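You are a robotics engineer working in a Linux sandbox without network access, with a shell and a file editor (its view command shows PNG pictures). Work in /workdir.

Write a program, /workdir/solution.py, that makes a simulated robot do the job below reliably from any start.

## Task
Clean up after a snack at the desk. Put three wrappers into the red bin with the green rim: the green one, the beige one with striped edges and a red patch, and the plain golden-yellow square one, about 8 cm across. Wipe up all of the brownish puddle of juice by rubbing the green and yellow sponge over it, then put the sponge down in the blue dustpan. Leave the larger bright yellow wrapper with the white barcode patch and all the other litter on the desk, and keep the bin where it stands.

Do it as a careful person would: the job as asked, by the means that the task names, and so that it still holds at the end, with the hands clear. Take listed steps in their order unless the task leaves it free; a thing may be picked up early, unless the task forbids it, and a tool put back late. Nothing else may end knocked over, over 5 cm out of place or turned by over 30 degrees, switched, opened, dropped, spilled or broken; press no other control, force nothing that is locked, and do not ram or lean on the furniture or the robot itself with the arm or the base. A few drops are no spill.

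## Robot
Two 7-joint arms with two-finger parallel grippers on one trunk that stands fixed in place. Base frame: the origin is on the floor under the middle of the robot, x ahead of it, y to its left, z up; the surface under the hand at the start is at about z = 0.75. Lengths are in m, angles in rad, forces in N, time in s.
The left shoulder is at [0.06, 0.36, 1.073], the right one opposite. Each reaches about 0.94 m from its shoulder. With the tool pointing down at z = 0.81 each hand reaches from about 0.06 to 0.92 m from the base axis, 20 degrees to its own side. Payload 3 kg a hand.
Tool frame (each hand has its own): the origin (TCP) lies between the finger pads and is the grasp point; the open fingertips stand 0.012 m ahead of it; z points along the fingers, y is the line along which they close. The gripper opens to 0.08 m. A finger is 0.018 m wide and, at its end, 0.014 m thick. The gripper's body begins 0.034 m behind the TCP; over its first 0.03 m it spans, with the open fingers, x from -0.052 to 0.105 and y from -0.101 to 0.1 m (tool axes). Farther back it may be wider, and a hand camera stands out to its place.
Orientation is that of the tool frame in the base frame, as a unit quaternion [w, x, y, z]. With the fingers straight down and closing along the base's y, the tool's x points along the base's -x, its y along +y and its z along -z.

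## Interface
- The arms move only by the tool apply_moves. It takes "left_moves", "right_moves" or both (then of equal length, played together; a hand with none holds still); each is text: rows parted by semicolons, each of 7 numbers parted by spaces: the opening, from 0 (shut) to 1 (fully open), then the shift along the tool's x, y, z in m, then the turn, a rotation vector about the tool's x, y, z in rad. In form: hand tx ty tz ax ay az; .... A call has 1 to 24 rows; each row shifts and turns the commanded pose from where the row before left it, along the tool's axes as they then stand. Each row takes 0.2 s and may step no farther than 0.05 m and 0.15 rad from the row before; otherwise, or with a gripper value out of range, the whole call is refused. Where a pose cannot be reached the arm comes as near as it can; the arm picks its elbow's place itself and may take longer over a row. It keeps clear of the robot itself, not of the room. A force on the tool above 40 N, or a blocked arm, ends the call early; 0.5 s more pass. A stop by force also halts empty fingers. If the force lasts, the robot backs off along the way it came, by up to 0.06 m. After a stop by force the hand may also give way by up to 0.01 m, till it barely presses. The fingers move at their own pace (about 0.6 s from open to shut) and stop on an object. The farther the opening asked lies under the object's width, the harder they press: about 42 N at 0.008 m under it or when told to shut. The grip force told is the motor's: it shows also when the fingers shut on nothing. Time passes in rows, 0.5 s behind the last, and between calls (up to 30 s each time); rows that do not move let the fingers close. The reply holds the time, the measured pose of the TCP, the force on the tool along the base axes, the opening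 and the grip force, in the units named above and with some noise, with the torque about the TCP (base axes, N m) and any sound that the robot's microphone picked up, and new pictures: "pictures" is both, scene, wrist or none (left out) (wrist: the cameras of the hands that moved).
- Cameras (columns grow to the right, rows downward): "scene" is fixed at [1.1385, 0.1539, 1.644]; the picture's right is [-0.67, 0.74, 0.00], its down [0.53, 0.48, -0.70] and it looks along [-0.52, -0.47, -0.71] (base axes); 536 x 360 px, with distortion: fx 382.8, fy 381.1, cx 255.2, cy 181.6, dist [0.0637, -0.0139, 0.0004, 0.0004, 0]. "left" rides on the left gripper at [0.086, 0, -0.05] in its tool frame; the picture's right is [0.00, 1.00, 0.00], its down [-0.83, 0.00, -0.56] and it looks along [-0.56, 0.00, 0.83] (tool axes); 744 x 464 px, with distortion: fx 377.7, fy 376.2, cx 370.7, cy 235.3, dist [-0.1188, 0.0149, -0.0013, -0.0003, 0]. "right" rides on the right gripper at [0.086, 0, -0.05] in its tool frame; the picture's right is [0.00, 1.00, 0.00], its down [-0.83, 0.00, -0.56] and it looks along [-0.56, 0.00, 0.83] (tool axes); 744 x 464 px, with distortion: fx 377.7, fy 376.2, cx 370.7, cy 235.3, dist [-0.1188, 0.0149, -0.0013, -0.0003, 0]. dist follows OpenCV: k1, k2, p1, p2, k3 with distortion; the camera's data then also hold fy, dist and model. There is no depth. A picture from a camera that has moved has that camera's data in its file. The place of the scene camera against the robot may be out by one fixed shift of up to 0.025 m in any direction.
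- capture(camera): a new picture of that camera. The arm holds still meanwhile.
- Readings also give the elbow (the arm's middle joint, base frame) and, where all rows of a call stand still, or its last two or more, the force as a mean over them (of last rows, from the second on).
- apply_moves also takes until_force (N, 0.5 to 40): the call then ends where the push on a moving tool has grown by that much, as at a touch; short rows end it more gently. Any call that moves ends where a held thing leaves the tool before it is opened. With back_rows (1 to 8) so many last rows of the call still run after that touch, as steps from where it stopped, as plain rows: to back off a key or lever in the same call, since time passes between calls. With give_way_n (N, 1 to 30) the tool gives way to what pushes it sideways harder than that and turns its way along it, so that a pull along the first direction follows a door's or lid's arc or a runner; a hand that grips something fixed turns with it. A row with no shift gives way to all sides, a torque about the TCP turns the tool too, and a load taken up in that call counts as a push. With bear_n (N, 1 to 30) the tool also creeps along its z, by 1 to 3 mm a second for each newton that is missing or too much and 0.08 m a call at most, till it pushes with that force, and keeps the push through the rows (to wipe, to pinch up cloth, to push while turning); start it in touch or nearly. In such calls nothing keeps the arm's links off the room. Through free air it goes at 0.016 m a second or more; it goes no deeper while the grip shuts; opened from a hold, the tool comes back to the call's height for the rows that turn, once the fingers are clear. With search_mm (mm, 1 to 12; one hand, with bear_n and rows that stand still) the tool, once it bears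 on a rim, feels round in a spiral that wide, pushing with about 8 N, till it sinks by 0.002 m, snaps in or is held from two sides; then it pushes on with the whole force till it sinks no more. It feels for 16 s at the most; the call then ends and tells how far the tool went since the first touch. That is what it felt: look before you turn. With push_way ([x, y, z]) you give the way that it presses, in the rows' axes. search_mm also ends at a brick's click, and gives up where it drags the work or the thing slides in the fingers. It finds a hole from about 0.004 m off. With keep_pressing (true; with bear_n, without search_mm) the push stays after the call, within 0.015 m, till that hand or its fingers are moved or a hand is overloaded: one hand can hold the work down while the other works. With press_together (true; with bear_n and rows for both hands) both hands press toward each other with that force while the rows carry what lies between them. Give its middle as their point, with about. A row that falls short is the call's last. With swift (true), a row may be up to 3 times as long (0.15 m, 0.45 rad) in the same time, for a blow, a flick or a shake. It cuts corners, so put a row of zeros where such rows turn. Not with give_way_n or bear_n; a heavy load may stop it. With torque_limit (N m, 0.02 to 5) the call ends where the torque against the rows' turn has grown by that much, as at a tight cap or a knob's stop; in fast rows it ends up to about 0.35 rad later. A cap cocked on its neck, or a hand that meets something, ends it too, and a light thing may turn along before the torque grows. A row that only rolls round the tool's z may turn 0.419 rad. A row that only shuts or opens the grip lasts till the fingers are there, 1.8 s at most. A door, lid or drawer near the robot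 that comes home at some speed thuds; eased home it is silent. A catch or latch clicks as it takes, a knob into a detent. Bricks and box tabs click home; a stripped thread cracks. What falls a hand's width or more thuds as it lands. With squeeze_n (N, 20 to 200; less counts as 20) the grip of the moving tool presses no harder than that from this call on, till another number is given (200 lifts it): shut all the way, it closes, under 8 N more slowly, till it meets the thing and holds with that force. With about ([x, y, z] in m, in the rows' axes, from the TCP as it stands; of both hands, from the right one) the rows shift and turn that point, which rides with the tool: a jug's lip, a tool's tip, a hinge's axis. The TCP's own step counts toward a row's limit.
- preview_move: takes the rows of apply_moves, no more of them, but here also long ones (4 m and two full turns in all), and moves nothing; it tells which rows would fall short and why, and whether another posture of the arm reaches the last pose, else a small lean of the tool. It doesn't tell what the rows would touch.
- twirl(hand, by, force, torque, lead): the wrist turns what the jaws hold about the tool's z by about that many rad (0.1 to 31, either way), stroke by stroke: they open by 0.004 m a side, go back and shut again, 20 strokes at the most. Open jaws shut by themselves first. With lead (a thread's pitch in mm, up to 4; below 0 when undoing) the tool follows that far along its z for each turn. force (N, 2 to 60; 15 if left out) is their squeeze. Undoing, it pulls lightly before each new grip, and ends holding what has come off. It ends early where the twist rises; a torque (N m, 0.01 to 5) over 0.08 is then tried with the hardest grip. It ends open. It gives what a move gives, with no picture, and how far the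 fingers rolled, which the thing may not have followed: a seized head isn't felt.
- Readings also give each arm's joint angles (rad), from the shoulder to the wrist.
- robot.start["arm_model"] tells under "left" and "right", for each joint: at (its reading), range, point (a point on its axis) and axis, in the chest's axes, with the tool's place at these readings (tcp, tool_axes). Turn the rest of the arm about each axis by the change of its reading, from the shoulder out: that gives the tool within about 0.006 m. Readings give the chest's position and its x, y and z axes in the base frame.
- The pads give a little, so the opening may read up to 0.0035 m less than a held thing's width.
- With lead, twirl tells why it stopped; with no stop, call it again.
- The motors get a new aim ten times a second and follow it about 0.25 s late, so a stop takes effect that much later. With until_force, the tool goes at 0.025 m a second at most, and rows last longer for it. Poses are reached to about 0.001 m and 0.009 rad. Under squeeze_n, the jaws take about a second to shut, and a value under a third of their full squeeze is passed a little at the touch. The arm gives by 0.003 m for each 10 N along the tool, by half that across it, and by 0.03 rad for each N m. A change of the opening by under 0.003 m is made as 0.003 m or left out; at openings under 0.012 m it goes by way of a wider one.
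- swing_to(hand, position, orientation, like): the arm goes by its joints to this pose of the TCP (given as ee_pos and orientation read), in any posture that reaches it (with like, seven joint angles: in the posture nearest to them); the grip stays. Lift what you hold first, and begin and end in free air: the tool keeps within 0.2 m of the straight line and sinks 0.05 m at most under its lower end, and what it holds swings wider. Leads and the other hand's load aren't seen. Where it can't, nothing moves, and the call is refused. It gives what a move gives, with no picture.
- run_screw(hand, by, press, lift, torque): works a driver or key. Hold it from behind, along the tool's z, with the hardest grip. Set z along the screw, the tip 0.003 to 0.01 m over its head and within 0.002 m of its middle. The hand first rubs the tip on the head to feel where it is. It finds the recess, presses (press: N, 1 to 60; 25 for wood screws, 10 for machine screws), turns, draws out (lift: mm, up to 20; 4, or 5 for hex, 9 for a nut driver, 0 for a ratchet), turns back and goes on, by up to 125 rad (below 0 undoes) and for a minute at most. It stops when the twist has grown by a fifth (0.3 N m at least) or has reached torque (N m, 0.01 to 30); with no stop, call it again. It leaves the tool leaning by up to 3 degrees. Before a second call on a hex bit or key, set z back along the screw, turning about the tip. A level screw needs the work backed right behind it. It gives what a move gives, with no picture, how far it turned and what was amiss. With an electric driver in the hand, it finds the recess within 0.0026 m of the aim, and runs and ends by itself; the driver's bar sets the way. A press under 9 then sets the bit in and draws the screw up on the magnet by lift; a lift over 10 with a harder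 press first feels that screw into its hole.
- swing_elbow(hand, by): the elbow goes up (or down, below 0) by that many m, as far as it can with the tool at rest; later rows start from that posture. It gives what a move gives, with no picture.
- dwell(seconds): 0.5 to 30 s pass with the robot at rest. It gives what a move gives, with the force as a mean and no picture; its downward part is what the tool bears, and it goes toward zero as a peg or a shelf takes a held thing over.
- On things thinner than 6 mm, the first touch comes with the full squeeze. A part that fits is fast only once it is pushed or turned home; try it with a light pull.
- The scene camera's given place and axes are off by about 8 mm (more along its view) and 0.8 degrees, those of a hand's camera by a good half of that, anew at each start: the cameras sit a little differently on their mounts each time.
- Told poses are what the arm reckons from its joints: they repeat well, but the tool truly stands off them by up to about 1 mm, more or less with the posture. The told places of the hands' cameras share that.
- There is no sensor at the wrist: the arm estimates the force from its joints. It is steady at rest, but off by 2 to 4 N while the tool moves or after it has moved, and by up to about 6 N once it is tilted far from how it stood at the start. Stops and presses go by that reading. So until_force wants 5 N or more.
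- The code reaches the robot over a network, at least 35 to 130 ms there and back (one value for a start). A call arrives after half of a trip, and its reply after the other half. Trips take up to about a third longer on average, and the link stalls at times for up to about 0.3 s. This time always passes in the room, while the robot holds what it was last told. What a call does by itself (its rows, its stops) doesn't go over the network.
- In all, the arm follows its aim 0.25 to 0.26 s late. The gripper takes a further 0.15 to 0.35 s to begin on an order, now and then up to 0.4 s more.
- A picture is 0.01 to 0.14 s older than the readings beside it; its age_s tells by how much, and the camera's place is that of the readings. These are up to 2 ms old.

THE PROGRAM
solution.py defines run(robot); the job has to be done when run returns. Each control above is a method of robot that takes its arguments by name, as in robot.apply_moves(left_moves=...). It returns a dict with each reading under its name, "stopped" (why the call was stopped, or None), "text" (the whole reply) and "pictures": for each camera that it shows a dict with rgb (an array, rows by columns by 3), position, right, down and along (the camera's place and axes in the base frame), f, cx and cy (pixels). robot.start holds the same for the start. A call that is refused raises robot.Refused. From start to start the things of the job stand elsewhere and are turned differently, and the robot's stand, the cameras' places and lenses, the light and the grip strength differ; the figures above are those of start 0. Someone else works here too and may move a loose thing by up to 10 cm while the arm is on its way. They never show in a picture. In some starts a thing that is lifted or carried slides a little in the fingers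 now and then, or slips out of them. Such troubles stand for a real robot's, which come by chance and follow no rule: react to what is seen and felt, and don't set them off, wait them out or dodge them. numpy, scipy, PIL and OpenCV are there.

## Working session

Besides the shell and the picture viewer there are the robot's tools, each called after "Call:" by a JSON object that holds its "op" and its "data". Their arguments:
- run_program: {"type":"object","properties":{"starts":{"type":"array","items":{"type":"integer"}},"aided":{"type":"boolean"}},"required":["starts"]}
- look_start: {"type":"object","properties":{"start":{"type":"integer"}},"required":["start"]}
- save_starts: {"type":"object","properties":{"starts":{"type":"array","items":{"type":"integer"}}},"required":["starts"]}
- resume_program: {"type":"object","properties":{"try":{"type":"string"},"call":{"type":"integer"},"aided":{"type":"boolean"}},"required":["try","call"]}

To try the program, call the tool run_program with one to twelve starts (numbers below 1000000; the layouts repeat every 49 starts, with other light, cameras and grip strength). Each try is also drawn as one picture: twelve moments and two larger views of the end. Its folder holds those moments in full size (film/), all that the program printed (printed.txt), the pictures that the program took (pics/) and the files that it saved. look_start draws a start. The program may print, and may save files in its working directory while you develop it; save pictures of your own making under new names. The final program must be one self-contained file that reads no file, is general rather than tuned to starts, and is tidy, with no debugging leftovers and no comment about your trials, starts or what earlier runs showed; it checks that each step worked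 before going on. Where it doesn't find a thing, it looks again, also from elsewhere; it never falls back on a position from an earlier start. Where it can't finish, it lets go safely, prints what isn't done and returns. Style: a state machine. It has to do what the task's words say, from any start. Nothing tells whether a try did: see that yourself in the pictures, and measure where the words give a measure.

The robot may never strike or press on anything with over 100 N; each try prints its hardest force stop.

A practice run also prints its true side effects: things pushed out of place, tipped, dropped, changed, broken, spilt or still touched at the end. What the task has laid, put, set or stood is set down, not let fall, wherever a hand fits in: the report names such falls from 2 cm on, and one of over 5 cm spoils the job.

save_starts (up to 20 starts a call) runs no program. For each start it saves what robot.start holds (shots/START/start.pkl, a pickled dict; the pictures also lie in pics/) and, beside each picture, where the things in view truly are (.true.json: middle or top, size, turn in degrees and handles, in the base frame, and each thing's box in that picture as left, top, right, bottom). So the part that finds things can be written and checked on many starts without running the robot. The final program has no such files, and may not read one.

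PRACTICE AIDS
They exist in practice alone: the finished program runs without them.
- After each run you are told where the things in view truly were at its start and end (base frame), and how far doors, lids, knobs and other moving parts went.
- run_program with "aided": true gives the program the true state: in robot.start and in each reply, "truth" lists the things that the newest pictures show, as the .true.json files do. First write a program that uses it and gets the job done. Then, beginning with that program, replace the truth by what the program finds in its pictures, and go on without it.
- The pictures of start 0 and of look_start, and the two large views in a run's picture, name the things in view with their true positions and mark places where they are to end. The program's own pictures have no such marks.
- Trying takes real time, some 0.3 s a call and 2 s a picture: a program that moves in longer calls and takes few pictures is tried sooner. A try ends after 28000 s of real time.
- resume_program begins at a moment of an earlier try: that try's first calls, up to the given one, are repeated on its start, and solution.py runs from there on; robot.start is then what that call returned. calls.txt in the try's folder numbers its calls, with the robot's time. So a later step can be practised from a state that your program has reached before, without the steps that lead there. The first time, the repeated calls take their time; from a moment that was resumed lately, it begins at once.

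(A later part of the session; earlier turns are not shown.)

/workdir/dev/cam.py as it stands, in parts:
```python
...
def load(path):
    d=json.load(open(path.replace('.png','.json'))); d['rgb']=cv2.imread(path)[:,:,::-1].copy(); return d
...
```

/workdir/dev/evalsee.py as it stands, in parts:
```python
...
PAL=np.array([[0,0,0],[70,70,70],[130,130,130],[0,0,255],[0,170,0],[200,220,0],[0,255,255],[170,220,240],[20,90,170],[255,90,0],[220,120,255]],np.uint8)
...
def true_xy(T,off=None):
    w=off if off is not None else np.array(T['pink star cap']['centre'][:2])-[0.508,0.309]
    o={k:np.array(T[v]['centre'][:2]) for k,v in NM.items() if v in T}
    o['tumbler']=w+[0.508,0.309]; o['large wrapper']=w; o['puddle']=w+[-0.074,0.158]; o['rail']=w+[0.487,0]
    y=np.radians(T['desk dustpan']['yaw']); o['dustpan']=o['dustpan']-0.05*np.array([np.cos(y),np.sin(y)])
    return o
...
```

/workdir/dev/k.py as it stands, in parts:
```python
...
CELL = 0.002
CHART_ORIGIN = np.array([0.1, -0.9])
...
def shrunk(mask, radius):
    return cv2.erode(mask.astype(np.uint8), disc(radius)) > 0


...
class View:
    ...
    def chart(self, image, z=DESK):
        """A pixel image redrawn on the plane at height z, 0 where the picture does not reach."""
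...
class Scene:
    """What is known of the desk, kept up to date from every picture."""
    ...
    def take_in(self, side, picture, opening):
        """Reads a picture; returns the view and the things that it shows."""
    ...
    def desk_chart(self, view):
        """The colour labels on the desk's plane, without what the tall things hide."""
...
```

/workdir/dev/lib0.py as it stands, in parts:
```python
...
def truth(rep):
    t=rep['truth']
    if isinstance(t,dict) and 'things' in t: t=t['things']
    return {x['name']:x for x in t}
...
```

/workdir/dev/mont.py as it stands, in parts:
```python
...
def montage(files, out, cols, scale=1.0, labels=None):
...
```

View /workdir/start0/pics/000_scene.png

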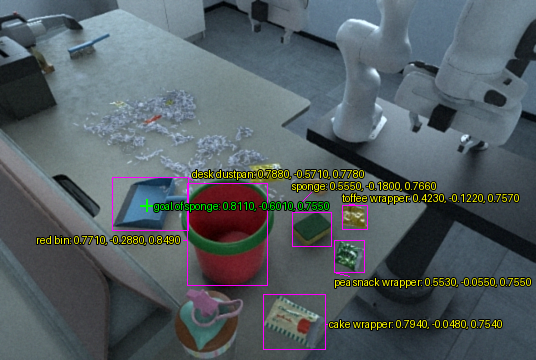

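View /workdir/start0/pics/000_right.png

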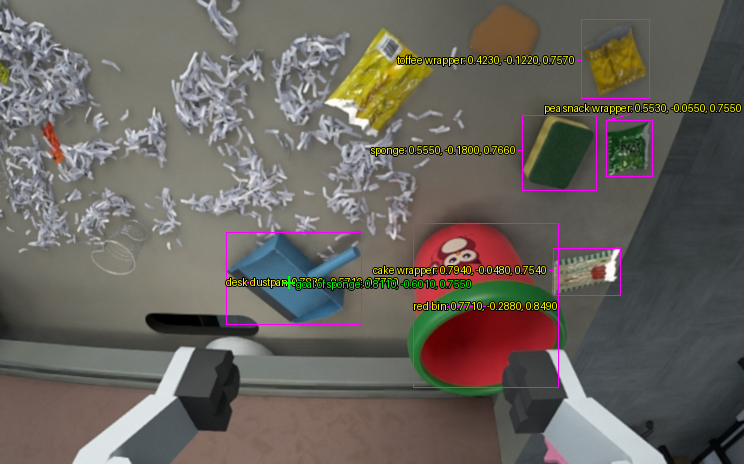

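View /workdir/start0/pics/000_left.png

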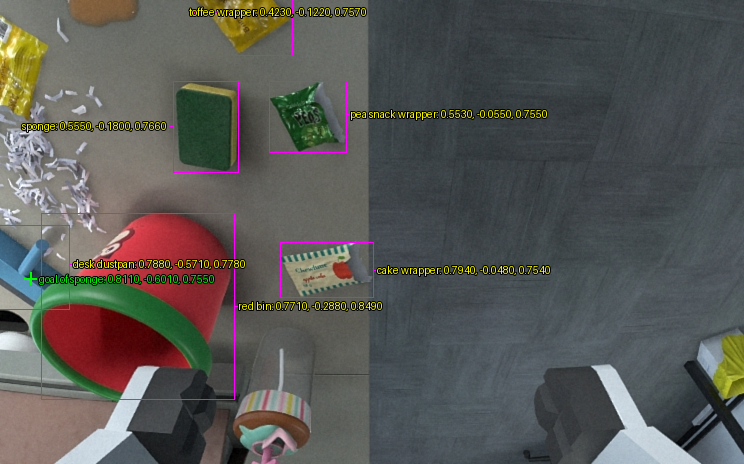

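```bash
cd /workdir; cat solution.py | tail -40; ls runs; ls runs/010_start490 runs/010_start490/pics; cat shots/0/*right*.true.json 2>/dev/null | head -c 2500; ls shots/0; nproc; free -g
```

```text
    return position[:, 2] + heights.min(axis=2).sum(axis=2).min(axis=1) - DESK


def link_clearance(postures, points):
    """For each posture, the least distance from the forearm and the wrist to the points."""
    elbow, wrist, side = postures.joints[:, 3], postures.joints[:, 5], postures.axes[:, 5]
    column = postures.position - WRIST_BEHIND_TCP * postures.rotation[:, :, 2]
    points = near(points, np.vstack([elbow, wrist, column]), 0.25)
    least = np.full(len(wrist), 1.0)
    capsules = [(wrist, column, 0.058), (wrist, wrist + 0.085 * side, 0.050),
                (wrist, elbow, 0.055), (wrist + 0.085 * side, elbow + 0.02 * side, 0.045)]
    for start, end, radius in capsules if len(points) else []:
        offsets, along = points - start[:, None], (end - start)[:, None]
        share = np.clip((offsets * along).sum(axis=2) / (along * along).sum(axis=2), 0, 1)
        distance = np.linalg.norm(offsets - share[..., None] * along, axis=2)
        least = np.minimum(least, distance.min(axis=1) - radius)
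    return least


def run(robot):
    T=truth(robot.start)
    h=H(robot,'right'); l=H(robot,'left')
    l.go([0.35,0.42,1.2]); h.last=l.last
    K={s:Kinematics(robot.start,s) for s in ('left','right')}
    B=np.array(T['red bin']['centre']); B[2]=0.75
    worst=0
    views=[(B+[-0.27,0.08,0],0.55),(B+[0.07,-0.27,0],0.5),(B+[0.05,0.2,0],0.5),(B+[0,0,0.2],0.26)]
    for tgt,dist in views:
        k=K['right']; az=bearing(tgt-k.shoulder)
        for tilt in np.arange(0.15,1.2,0.1):
            p,R=campose(tgt,dist,az*0.7,tilt)
            S,ok=k.solve(k.first_guess(p[None],R[None],np.zeros(1)),p[None],R[None])
            if ok[0] and S.angles[0,3]>0.8 and p[2]>1.07: break
        else: continue
        try: h.last=robot.swing_to(hand='right',position=p.tolist(),orientation=m2q(R),like=S.angles[0].tolist())
        except robot.Refused as e: print('refused',e); continue
        worst=max(worst,np.abs(np.array(h.last['right_joint angles'])-S.angles[0]).max())
        T.update(truth(robot.capture(camera='right')))
    print('like err',round(worst,3))
    json.dump(T,open('truth.json','w'))
002_start1
005_start0
006_start1
007_start11
008_start1
009_start4
010_start490
010_start491
010_start492
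010_start493
010_start495
010_start496
010_start497
010_start498
010_start500
010_start502
010_start504
010_start506
runs/010_start490:
calls.txt
film
film.png
pics
printed.txt
solution.py
truth.json

runs/010_start490/pics:
000_left.json
000_left.png
000_right.json
000_right.png
000_scene.json
000_scene.png
004_right.json
004_right.png
006_right.json
006_right.png
008_right.json
008_right.png
011_right.json
011_right.png
pics
start.pkl
2
               total        used        free      shared  buff/cache   available
Mem:               3           0           3           0           0           3
Swap:              0           0           0
```

```bash
cd /workdir; ls shots/0/pics; python3 - <<'E'
import json,pickle,glob
T={}
for f in glob.glob('shots/0/pics/*.true.json'):
    d=json.load(open(f))
    print(f,type(d), d.keys() if isinstance(d,dict) else '')
    for x in (d['things'] if isinstance(d,dict) else d): T[x['name']]=x
for k,v in T.items(): print(json.dumps(v))
s=pickle.load(open('shots/0/start.pkl','rb'))
print(s.keys()); print(json.dumps(s['arm_model']))
E
cat runs/009_start4/printed.txt | cut -c1-260; cat dev/e5.py | tail -60
```

```text
000_left.json
000_left.png
000_left.true.json
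000_right.json
000_right.png
000_right.true.json
000_scene.json
000_scene.png
000_scene.true.json
shots/0/pics/000_scene.true.json <class 'dict'> dict_keys(['time_s', 'things'])
shots/0/pics/000_right.true.json <class 'dict'> dict_keys(['time_s', 'things'])
shots/0/pics/000_left.true.json <class 'dict'> dict_keys(['time_s', 'things'])
{"name": "toffee wrapper", "centre": [0.423, -0.122, 0.757], "size": [0.073, 0.083, 0.014], "yaw": 123.0, "tilt": 0, "foot_top_z": [0.75, 0.764], "box": [189, -33, 292, 55]}
{"name": "red bin", "centre": [0.771, -0.288, 0.849], "size": [0.217, 0.217, 0.198], "yaw": -87.0, "tilt": 0, "foot_top_z": [0.75, 0.948], "box": [41, 213, 234, 399]}
{"name": "pea snack wrapper", "centre": [0.553, -0.055, 0.755], "size": [0.086, 0.068, 0.011], "yaw": 21.0, "tilt": 0, "foot_top_z": [0.75, 0.761], "box": [269, 81, 346, 152]}
{"name": "cake wrapper", "centre": [0.794, -0.048, 0.754], "size": [0.128, 0.089, 0.009], "yaw": 105.0, "tilt": 0, "foot_top_z": [0.75, 0.759], "box": [280, 242, 373, 297]}
{"name": "sponge", "centre": [0.555, -0.18, 0.766], "corners": [[0.605, -0.16, 0.753], [0.517, -0.141, 0.767], [0.505, -0.2, 0.753], [0.593, -0.219, 0.753]], "top_z": 0.782, "box": [173, 81, 238, 172]}
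{"name": "desk dustpan", "centre": [0.788, -0.571, 0.778], "size": [0.246, 0.17, 0.055], "yaw": 128.0, "tilt": 0, "foot_top_z": [0.75, 0.805], "handles": [[0.739, -0.508, 0.793]], "box": [-26, 225, 69, 309]}
dict_keys(['stopped', 'text', 'time', 'left_ee_pos', 'left_orientation', 'left_ft_force', 'left_wrist_torque', 'left_gripper_width', 'left_grasp_force', 'left_joint angles', 'left_elbow', 'right_ee_pos', 'right_orientation', 'right_ft_force', 'right_wrist_torque', 'right_gripper_width', 'right_grasp_force', 'right_joint angles', 'right_elbow', 'chest position', 'chest axes', 'pictures', 'arm_model'])
{"left": {"at": [0.58329, -0.05777, 0.08988, 1.88181, 0.00541, 1.31772, 0.6723], "range": [[-2.86234, 2.86234], [-1.72788, 1.72788], [-2.86234, 2.86234], [0.10472, 3.03687], [-2.86234, 2.86234], [-0.57596, 3.12414], [-3.64774, 2.07694]], "point": [[0.06, 0.36, 0.0], [0.06, 0.36, 0.0], [0.0448, 0.37, 0.3155], [0.1092, 0.3187, 0.3202], [0.4161, 0.0741, 0.3037], [0.4161, 0.0741, 0.3037], [0.4849, 0.0194, 0.1967]], "axis": [[0.0, 0.0, -1.0], [0.5508, 0.8346, 0.0], [0.0481, -0.0318, -0.9983], [0.6234, 0.7819, 0.0052], [-0.7577, 0.6024, 0.2509], [0.6223, 0.7827, 0.0], [0.0004, -0.0003, 1.0]], "slides": [false, false, false, false, false, false, false], "tcp": [0.4849, 0.0194, 0.0967], "tool_axes": [[-1.0, -0.0006, 0.0004], [-0.0006, 1.0, 0.0003], [-0.0004, 0.0003, -1.0]]}, "right": {"at": [-0.16877, -0.51662, -0.04573, 2.20313, -0.02391, 1.45526, -0.20263], "range": [[-2.86234, 2.86234], [-1.72788, 1.72788], [-2.86234, 2.86234], [0.10472, 3.03687], [-2.86234, 2.86234], [-0.57596, 3.12414], [-3.64774, 2.07694]], "point": [[0.06, -0.36, 0.0], [0.06, -0.36, 0.0], [-0.0939, -0.3338, 0.2748], [-0.0238, -0.3495, 0.3155], [0.3585, -0.4313, 0.3529], [0.3585, -0.4313, 0.3529], [0.4445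, -0.4494, 0.2458]], "axis": [[0.0, 0.0, 1.0], [0.1679, 0.9858, 0.0], [-0.4869, 0.0829, 0.8695], [0.2069, 0.9781, 0.0226], [0.9723, -0.203, -0.116], [0.2042, 0.9789, -0.0013], [-0.0009, -0.0011, -1.0]], "slides": [false, false, false, false, false, false, false], "tcp": [0.4445, -0.4495, 0.1458], "tool_axes": [[-1.0, 0.0031, 0.0009], [0.0031, 1.0, -0.0011], [-0.0009, -0.0011, -1.0]]}}
[ 0.0016 -1.0405  1.553 ] [ 0.5899  0.6524 -0.4759]
swing -0.74 t=4.4 p [0.2485, -0.7675, 1.3032] F [-0.2, 0.7, -1.1] w 0.08 gf 0.1 q [-0.641, -0.335, -0.393, 1.798, -0.119, 1.655, -0.29]   []
[0.002, 0.359, 0.933, 0.004]
swing 0.84 t=6.9 p [0.2493, -0.7665, 1.3031] F [-0.3, -0.5, 0.5] w 0.08 gf 0.1 q [0.279, -0.703, -0.901, 1.766, -0.552, 1.817, -1.478]   []
[0.0, -0.408, 0.913, -0.001]
swing 2.41 t=9.9 p [0.2493, -0.7666, 1.3032] F [-0.6, -0.3, 0.5] w 0.08 gf 0.2 q [0.358, -0.768, -0.911, 1.758, -0.609, 1.857, -2.991]   []
[0.0, 0.933, -0.36, 0.002]
swing t=15.0 p [0.5153, -0.2998, 1.225] F [-0.3, -1.1, 0.3] w 0.08 gf 0.1 q [0.269, -0.091, -0.147, 1.733, 0.024, 1.827, 0.129]   []
swing t=17.0 p [0.5917, -0.5452, 1.1121] F [-1.3, 0.1, 1.4] w 0.08 gf 0.0 q [0.04, -0.052, -0.386, 2.051, 0.044, 1.018, -0.424]   []
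swing t=20.0 p [0.7743, -0.5137, 1.0555] F [0.6, -2.4, 0.7] w 0.08 gf 0.1 q [-0.218, 0.867, 0.017, 0.759, -0.017, 1.7, -0.023]   []
swing t=22.6 p [0.6486, -0.2996, 1.286] F [-2.1, 0.6, 0.7] w 0.08 gf 0.0 q [-0.019, -0.126, 0.122, 1.785, -0.026, 1.096, 0.112]   []
swing t=25.4 p [0.5392, -0.3005, 1.0926] F [-2.0, 3.2, 0.5] w 0.08 gf 0.1 q [-0.143, -0.36, 0.386, 2.847, 0.33, -0.332, -0.077]   []
swing t=28.3 p [0.6728, -0.6886, 1.0229] F [-2.4, 0.5, 0.7] w 0.08 gf 0.1 q [-1.134, 0.56, 0.728, 1.602, -0.154, 1.011, -1.131]   []
swing t=31.8 p [0.6909, -0.0994, 1.21] F [-0.3, -0.2, 0.6] w 0.08 gf 0.1 q [0.443, 0.354, -0.051, 1.26, -0.024, 1.426, 0.4]   []
time: 31.8
left_ee_pos: [0.3497, 0.4002, 1.1995]
left_orientation: [0.0, 0.0, 1.0, 0.0]
left_ft_force: [-0.4, 0.1, -0.2]
left_wrist_torque: [-0.03, -0.06, -0.08]
left_gripper_width: 0.08
left_grasp_force: 0.1
left_joint angles: [0.274, -0.892, -0.267, 2.464, -0.208, 1.552, 0.108]
left_elbow: [-0.123, 0.4341, 1.333]
right_ee_pos: [0.6909, -0.0994, 1.21]
right_orientation: [0.056, 0.0, 0.998, 0.0]
right_ft_force: [-0.3, -0.2, 0.6]
right_wrist_torque: [0.05, -0.01, -0.01]
right_gripper_width: 0.08
right_grasp_force: 0.1
right_joint angles: [0.443, 0.354, -0.051, 1.26, -0.024, 1.426, 0.4]
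right_elbow: [0.2312, -0.2839, 1.341]
chest position: [-0.0003, -0.0, 1.073]
chest axes: [[1.0, 0.0001, 0.0], [-0.0001, 1.0, 0.0], [0.0, 0.0, 1.0]]
right hand would fall short: row 1 (row 1: the arm is stretched; short by 0.337 m and 0.0 rad; no clear posture reaches the last pose from here)
def run(robot):
    T=truth(robot.start)
    h=H(robot,'right'); l=H(robot,'left')
    l.go([0.35,0.40,1.2]); h.last=l.last
    sc=robot.start['pictures']['scene']
    C=sc['position']; print(C, sc['along'])
    a=sc['along'].copy(); a[2]=0; a/=np.linalg.norm(a); az=np.arctan2(a[1],a[0])
    P=C+sc['along']*0.42; P[2]=max(P[2]-0.05,1.0)
    for yaw in (az-np.pi/2,az,az+np.pi/2):
        try:
            h.last=robot.swing_to(hand='right',position=[float(v) for v in P],orientation=m2q(orient(yaw))); h.show('swing %.2f'%yaw)
        except robot.Refused as e: print('refused',e); continue
        r=robot.capture(camera='scene'); print(h.last['right_orientation'])
        pickle.dump({k:v for k,v in h.last.items() if k!='pictures'},open('hand_%d.pkl'%round(np.degrees(yaw-az)),'wb'))
    for cam,tgt in [([0.45,-0.3,1.3],[0.6,-0.3,0.75]),([0.5,-0.55,1.15],[0.86,-0.53,0.75]),([0.7,-0.5,1.12],[0.86,-0.53,0.75]),([0.55,-0.3,1.3],[1.0,-0.3,1.0]),([0.45,-0.3,1.05],[1.0,-0.3,1.05]),([0.6,-0.75,1.05],[0.86,-0.53,0.75]),([0.6,-0.1,1.25],[0.9,-0.1,0.9])]:
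        d=np.array(tgt)-cam; p,R=campose(tgt,np.linalg.norm(d),np.arctan2(d[1],d[0]),np.arctan2(np.hypot(d[0],d[1]),-d[2]))
        try:
            h.last=robot.swing_to(hand='right',position=[float(v) for v in p],orientation=m2q(R),like=[0,0.2,0,1.8,0,1.2,0]); h.show('swing')
        except robot.Refused as e: print('refused',e); continue
        robot.capture(camera='right')
    print(h.last['text'])
    r=robot.preview_move(right_moves='1 -0.4 0 0.1 0 0 0'); print(r['text'])
```

```bash
cd /workdir; cat > dev/layouts.py <<'E'
import json,glob,os,numpy as np,pickle
def table():
    L={}
    for s in sorted(int(x) for x in os.listdir('shots')):
        T=L.setdefault(s%49,{})
        for f in glob.glob(f'shots/{s}/pics/*.true.json'):
            for x in json.load(open(f))['things']: T.setdefault(x['name'],x)
    return L
if __name__=='__main__':
    L=table(); names=set()
    for k in range(49):
        T=L[k]; names|=set(T)
        def c(n):
            return '(%.2f,%5.2f)'%tuple(T[n]['centre'][:2]) if n in T else '    --      '
        sp=T['sponge']; co=np.array(sp['corners']); d=[co[1]-co[0],co[2]-co[1]]; d=max(d,key=lambda v:np.linalg.norm(v[:2]))
        print('%2d'%k,'bin',c('red bin'),'tof',c('toffee wrapper'),'pea',c('pea snack wrapper'),'cake',c('cake wrapper'),'sp',c('sponge'),'%4d'%(np.degrees(np.arctan2(d[1],d[0]))%180),'pan',c('desk dustpan'),'%4d'%T['desk dustpan']['yaw'],'cap',c('pink star cap'))
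    print(names)
E
python3 dev/layouts.py; sed -n 1,60p dev/stats2.py
```

```text
 0 bin (0.77,-0.29) tof (0.42,-0.12) pea (0.55,-0.06) cake (0.79,-0.05) sp (0.56,-0.18)  167 pan (0.79,-0.57)  128 cap     --      
 1 bin (0.68,-0.25) tof (0.27,-0.08) pea (0.48,-0.07) cake (0.66, 0.02) sp (0.51,-0.20)  107 pan (0.84,-0.54) -114 cap     --      
 2 bin (0.77,-0.28) tof (0.35,-0.10) pea (0.66,-0.08) cake (0.81,-0.04) sp (0.56,-0.21)   74 pan (0.83,-0.58)  155 cap     --      
 3 bin (0.74,-0.27) tof (0.37,-0.09) pea (0.53,-0.04) cake (0.74,-0.00) sp (0.56,-0.17)   91 pan (0.87,-0.56)  -77 cap     --      
 4 bin (0.73,-0.25) tof (0.30,-0.10) pea (0.52,-0.06) cake (0.70,-0.07) sp (0.54,-0.19)   40 pan (0.86,-0.53)   56 cap     --      
 5 bin (0.65,-0.22) tof (0.26,-0.10) pea (0.55,-0.03) cake (0.71, 0.00) sp (0.43,-0.10)  144 pan (0.69,-0.54)   97 cap     --      
 6 bin (0.93, 0.05) tof (0.63, 0.32) pea (0.76, 0.30) cake (0.92, 0.25) sp (0.72, 0.12)  105 pan (0.96,-0.27)  -89 cap     --      
 7 bin (0.70,-0.29) tof (0.44,-0.03) pea (0.56,-0.06) cake (0.77, 0.01) sp (0.47,-0.20)   16 pan (0.73,-0.62) -149 cap     --      
 8 bin (0.68,-0.25) tof (0.27,-0.09) pea (0.47,-0.04) cake (0.66,-0.02) sp (0.46,-0.23)  104 pan (0.71,-0.63)  -13 cap     --      
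 9 bin (0.78,-0.25) tof (0.35,-0.04) pea (0.46, 0.02) cake (0.82,-0.02) sp (0.61,-0.20)   79 pan (0.86,-0.54)   75 cap     --      
10 bin (0.79,-0.28) tof (0.35,-0.01) pea (0.55, 0.02) cake (0.78,-0.04) sp (0.54,-0.13)    3 pan (0.80,-0.56) -156 cap     --      
11 bin (0.68,-0.25) tof (0.31, 0.03) pea (0.55,-0.04) cake (0.74,-0.01) sp (0.50,-0.18)   90 pan (0.71,-0.51)  -86 cap     --      
12 bin (0.71,-0.24) tof (0.47,-0.01) pea (0.60, 0.02) cake (0.81, 0.00) sp (0.51,-0.14)   35 pan (0.81,-0.58)  -95 cap     --      
13 bin (0.78,-0.25) tof (0.40,-0.09) pea (0.58, 0.00) cake (0.83,-0.05) sp (0.57,-0.16)  128 pan (0.82,-0.55)   53 cap     --      
14 bin (0.75,-0.30) tof (0.33,-0.07) pea (0.53,-0.07) cake (0.83,-0.10) sp (0.51,-0.27)  103 pan (0.79,-0.59)  111 cap (0.98,-0.13)
15 bin (0.71,-0.27) tof (0.33,-0.02) pea (0.55,-0.03) cake (0.80, 0.00) sp (0.52,-0.23)   37 pan (0.80,-0.57)  -30 cap     --      
16 bin (0.78,-0.25) tof (0.39,-0.09) pea (0.74, 0.01) cake (0.87,-0.02) sp (0.58,-0.17)  131 pan (0.84,-0.54)   76 cap     --      
17 bin (0.73,-0.30) tof (0.35,-0.05) pea (0.54,-0.08) cake (0.75,-0.06) sp (0.55,-0.27)   45 pan (0.76,-0.55)  -88 cap     --      
18 bin (0.78,-0.25) tof (0.34,-0.02) pea (0.50,-0.05) cake (0.72, 0.01) sp (0.55,-0.15)   90 pan (0.80,-0.54) -164 cap     --      
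19 bin (0.77,-0.28) tof (0.40,-0.15) pea (0.61,-0.02) cake (0.76,-0.03) sp (0.57,-0.20)   86 pan (0.90,-0.58)  -33 cap     --      
20 bin (0.75,-0.28) tof (0.30,-0.03) pea (0.50,-0.02) cake (0.83,-0.04) sp (0.53,-0.23)   17 pan (0.88,-0.61) -149 cap     --      
21 bin (0.83,-0.26) tof (0.43, 0.03) pea (0.60,-0.05) cake (0.88,-0.07) sp (0.60,-0.21)   18 pan (0.85,-0.56)   25 cap     --      
22 bin (0.79,-0.23) tof (0.47,-0.09) pea (0.73,-0.01) cake (0.86, 0.01) sp (0.57,-0.22)   37 pan (0.88,-0.56)  110 cap     --      
23 bin (0.71,-0.25) tof (0.33,-0.11) pea (0.62,-0.01) cake (0.83, 0.01) sp (0.44,-0.10)   84 pan (0.78,-0.52)   10 cap     --      
24 bin (0.78,-0.25) tof (0.36,-0.12) pea (0.50, 0.02) cake (0.80, 0.01) sp (0.52,-0.11)  174 pan (0.85,-0.55)  -86 cap     --      
25 bin (0.68,-0.25) tof (0.26,-0.07) pea (0.59,-0.07) cake (0.76,-0.05) sp (0.51,-0.22)   60 pan (0.81,-0.54)  176 cap (0.93,-0.08)
26 bin (0.76,-0.26) tof (0.38,-0.03) pea (0.52,-0.02) cake (0.80,-0.03) sp (0.52,-0.15)   62 pan (0.79,-0.55)  -33 cap (0.98,-0.08)
27 bin (0.73,-0.27) tof (0.33,-0.04) pea (0.46,-0.01) cake (0.74,-0.05) sp (0.46,-0.15)  120 pan (0.82,-0.54)  167 cap     --      
28 bin (0.79,-0.23) tof (0.33,-0.04) pea (0.52,-0.04) cake (0.78,-0.00) sp (0.57,-0.17)   85 pan (0.87,-0.47)  178 cap (0.98,-0.08)
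29 bin (0.76,-0.26) tof (0.42,-0.03) pea (0.66, 0.02) cake (0.85,-0.04) sp (0.58,-0.23)  104 pan (0.84,-0.52) -163 cap     --      
30 bin (0.68,-0.25) tof (0.33,-0.08) pea (0.54,-0.08) cake (0.75, 0.01) sp (0.46,-0.21)   99 pan (0.74,-0.57)   17 cap (0.93,-0.08)
31 bin (0.68,-0.25) tof (0.32,-0.01) pea (0.56,-0.04) cake (0.73, 0.01) sp (0.50,-0.21)   62 pan (0.75,-0.54)  -13 cap (0.93,-0.08)
32 bin (0.75,-0.24) tof (0.47, 0.03) pea (0.59, 0.02) cake (0.74, 0.01) sp (0.53,-0.19)   90 pan (0.79,-0.61)   74 cap (0.98,-0.08)
33 bin (0.76,-0.31) tof (0.40,-0.09) pea (0.58, 0.03) cake (0.81,-0.09) sp (0.61,-0.12)  161 pan (0.78,-0.62)   32 cap     --      
34 bin (0.70,-0.26) tof (0.28,-0.09) pea (0.43,-0.02) cake (0.67,-0.01) sp (0.41,-0.12)  171 pan (0.71,-0.57) -178 cap (0.93,-0.08)
35 bin (0.73,-0.25) tof (0.47,-0.03) pea (0.57,-0.03) cake (0.77,-0.00) sp (0.52,-0.17)  162 pan (0.77,-0.57)   31 cap     --      
36 bin (0.71,-0.24) tof (0.44,-0.07) pea (0.57, 0.03) cake (0.75,-0.01) sp (0.53,-0.19)   90 pan (0.75,-0.58)   76 cap     --      
37 bin (0.78,-0.34) tof (0.37,-0.07) pea (0.65,-0.02) cake (0.81,-0.03) sp (0.61,-0.15)  136 pan (0.81,-0.59)   90 cap     --      
38 bin (0.66,-0.27) tof (0.27,-0.03) pea (0.51,-0.01) cake (0.66, 0.01) sp (0.45,-0.13)   67 pan (0.70,-0.56)  176 cap (0.93,-0.08)
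39 bin (0.73,-0.25) tof (0.38, 0.03) pea (0.48,-0.06) cake (0.66,-0.05) sp (0.53,-0.23)   86 pan (0.80,-0.53)  155 cap     --      
40 bin (0.73,-0.25) tof (0.46, 0.01) pea (0.59,-0.07) cake (0.73,-0.00) sp (0.53,-0.22)  150 pan (0.87,-0.53) -144 cap     --      
41 bin (0.78,-0.25) tof (0.38,-0.07) pea (0.53,-0.01) cake (0.84,-0.02) sp (0.57,-0.15)  170 pan (0.79,-0.63)  173 cap     --      
42 bin (0.76,-0.28) tof (0.34,-0.03) pea (0.66, 0.01) cake (0.81, 0.01) sp (0.56,-0.14)  162 pan (0.85,-0.53) -162 cap     --      
43 bin (0.72,-0.25) tof (0.24,-0.10) pea (0.50, 0.00) cake (0.70, 0.02) sp (0.50,-0.14)   84 pan (0.77,-0.54)    0 cap (0.93,-0.08)
44 bin (0.73,-0.25) tof (0.41,-0.07) pea (0.60,-0.01) cake (0.74, 0.01) sp (0.53,-0.16)   47 pan (0.76,-0.56)  -39 cap     --      
45 bin (0.68,-0.25) tof (0.41,-0.06) pea (0.55,-0.07) cake (0.75,-0.00) sp (0.50,-0.20)   16 pan (0.72,-0.61)  178 cap     --      
46 bin (0.78,-0.24) tof (0.34,-0.09) pea (0.52,-0.06) cake (0.69, 0.00) sp (0.57,-0.22)   34 pan (0.81,-0.58) -165 cap     --      
47 bin (0.73,-0.25) tof (0.29,-0.14) pea (0.53,-0.03) cake (0.66,-0.06) sp (0.51,-0.19)  102 pan (0.76,-0.51)   98 cap     --      
48 bin (0.80,-0.27) tof (0.41,-0.10) pea (0.47, 0.02) cake (0.83,-0.02) sp (0.58,-0.17)   93 pan (0.85,-0.53)  -90 cap     --      
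{'pink star cap', 'sponge', 'cupcake lid', 'desk dustpan', 'green bin ring', 'wafer wrapper', 'pea snack wrapper', 'cake wrapper', 'toffee wrapper', 'red bin'}
import sys,glob,os,json; sys.path.insert(0,'dev')
from cam import *; from mont import *
def desk_ref(rgb):
    im=cv2.GaussianBlur(rgb,(0,0),1.5).astype(np.float32)[:280,100:620]
    g=im.mean(2); sd=np.sqrt(np.maximum(cv2.blur(g*g,(11,11))-cv2.blur(g,(11,11))**2,0))
    return np.median(im[sd<0.04*g],0)
R={}
for s in map(int,os.listdir('shots')): R[s]=desk_ref(load(f'shots/{s}/pics/000_right.png')['rgb'])
S=np.array(list(R)); A=np.array(list(R.values())); L=np.log(A); f=np.c_[L[:,0]-L[:,2],L[:,1]-(L[:,0]+L[:,2])/2,L[:,1]]
pick=[]
for j in range(3):
    o=np.argsort(f[:,j]); pick+=list(S[o[:3]])+list(S[o[-3:]]); print(np.percentile(f[:,j],[0,2,10,50,90,98,100]).round(2))
print(len(S),[(int(s),R[s].round().tolist()) for s in pick])
montage([f'shots/{s}/pics/000_right.png' for s in pick],'view/a.png',6,0.4,pick)
```

```bash
cd /workdir; python3 dev/evalsee.py 2>&1 | cut -c1-250; python3 - <<'E'
import sys,glob,json; sys.path.insert(0,'dev')
from evalsee import *
from cam import patch
ims=[]
for r in sorted(glob.glob('runs/010_*'))[:8]:
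    T=json.load(open(r+'/truth.json')); X=true_xy(T); sc=Scene()
    for f in sorted(glob.glob(r+'/pics/*right.png')):
        c=load(f); v,seen=sc.take_in('right',c,0.08)
        i,j=((X['beige wrapper']-CHART_ORIGIN)/CELL).astype(int)
        w=np.s_[i-45:i+45,j-45:j+45]
        a=v.chart(c['rgb'])[w][:,:,::-1]; b=PAL[sc.desk_chart(v)[w]]
        if 'beige wrapper' in seen: b[seen['beige wrapper'].mask[w]&~shrunk(seen['beige wrapper'].mask,0.002)[w]]=255
        ims.append(np.hstack([a,b]))
montage(ims,'view/a.png',5,1.6)
E
```

```text
490 | bin4 rai23 dus5 spo4 gre13 lar4 gol3 pud2 | spo4 gre9 lar1 gol5 bei17 pud5 | bin5 rai19 dus6 | bin7 rai75 bei15 | bin4 rai19 dus8 bei13 0.4s
491 | bin3 rai25 dus6 spo1 gre6 lar5 pud3 | spo3 gre7 lar4 gol5 bei9 pud7 | bin1 rai26 dus2 | bin4 rai29 spo3 gre6 bei10 | bin0 dus4 spo2 gre4 bei9 0.4s
492 | bin3 rai29 dus4 spo4 gre8 lar6 bei15 pud9 | spo2 gre6 lar8 gol7 bei15 pud9 | bin3 rai21 dus4 | bin4 gre4 bei11 | bin1 rai17 dus1 gre8 bei12 0.4s
493 | bin2 rai17 dus3 spo2 gre4 lar5 pud6 | spo1 gre5 lar6 gol5 bei9 pud6 | bin2 rai17 dus2 | bin2 spo2 gre6 bei11 | bin0 rai10PANYAW dus26 spo0 bei9 0.3s
495 | bin7 rai12 dus11 spo7 gre11 lar11 pud2 | dus11 spo6 gre7 lar7 gol11 bei24 pud1 | bin6 rai12 dus8 | bin7 rai9 gre8 bei21 | bin6 dus13 spo7 0.4s
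496 | bin10 rai27 dus8 spo11 gre11 lar12 gol23 pud10 | dus6 spo7 gre7 lar8 gol18 pud7 | bin16 rai23 dus8 | bin11 dus12 0.3s
497 | bin9 rai3 dus7 spo9 gre11 lar7 gol13 | spo7 gre9 lar7 gol11 bei36 pud1 | bin9 rai9 dus6 | bin5 rai35 gre6 bei19 | bin6 rai10 dus5 gre6 bei19 0.5s
498 | bin9 rai9 dus7 spo5 gre8 | dus9 spo6 gre9 lar5 gol11 bei15 pud3 | bin8 rai13 dus5 | bin3 rai26 bei10 | bin6 rai14 dus7 gre5 bei6 0.4s
500 | rai18 dus1 spo4 gre11 lar7 pud10 | spo1 lar5 gol5 bei14 pud5 | bin3 rai15 dus0 | bin2 bei13 | bin2 rai19 dus3 bei15 0.3s
502 | bin9 rai3 dus10 spo7 gre7 lar3 gol15 pud9 | spo3 gre10 lar10 gol11 pud6 | bin14 rai7 dus7 | bin9 rai11 spo6 gre4 bei9 | bin6 dus9 spo10 gre8 bei11 0.3s
504 | bin1 rai11 dus1 spo2 gre5 lar6 pud9 | spo3 gre6 lar10 gol8 bei19 pud10 | bin2 rai15 dus2 | bin7 rai59 bei9 | bin2 rai15 dus5 0.3s
506 | bin2 rai13 dus3 spo1 gre7 lar5 pud6 | spo1 gre9 lar7 gol5 bei26 pud7 | bin4 rai17 dus1 | bin2 gre6 bei14 | bin1 rai13 dus1 gre6 0.3s
bin 46 [-2.  -1.2] [3.4 4.5]
rail 39 [18.4 -0.8] [13.5  4.7]
dustpan 39 [-2.2 -1.1] [3.8 6.1]
sponge 31 [-1.2 -0.9] [3.3 3.5]
green wrapper 36 [-4.2 -2.4] [4.5 3.9]
large wrapper 23 [-3.1  4.4] [3.2 3.1]
golden wrapper 16 [-1.9 -3.5] [7.  7.7]
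puddle 22 [4.2 2.4] [3.9 2.9]
beige wrapper 30 [-5.8 -8.2] [9.5 7.4]
```

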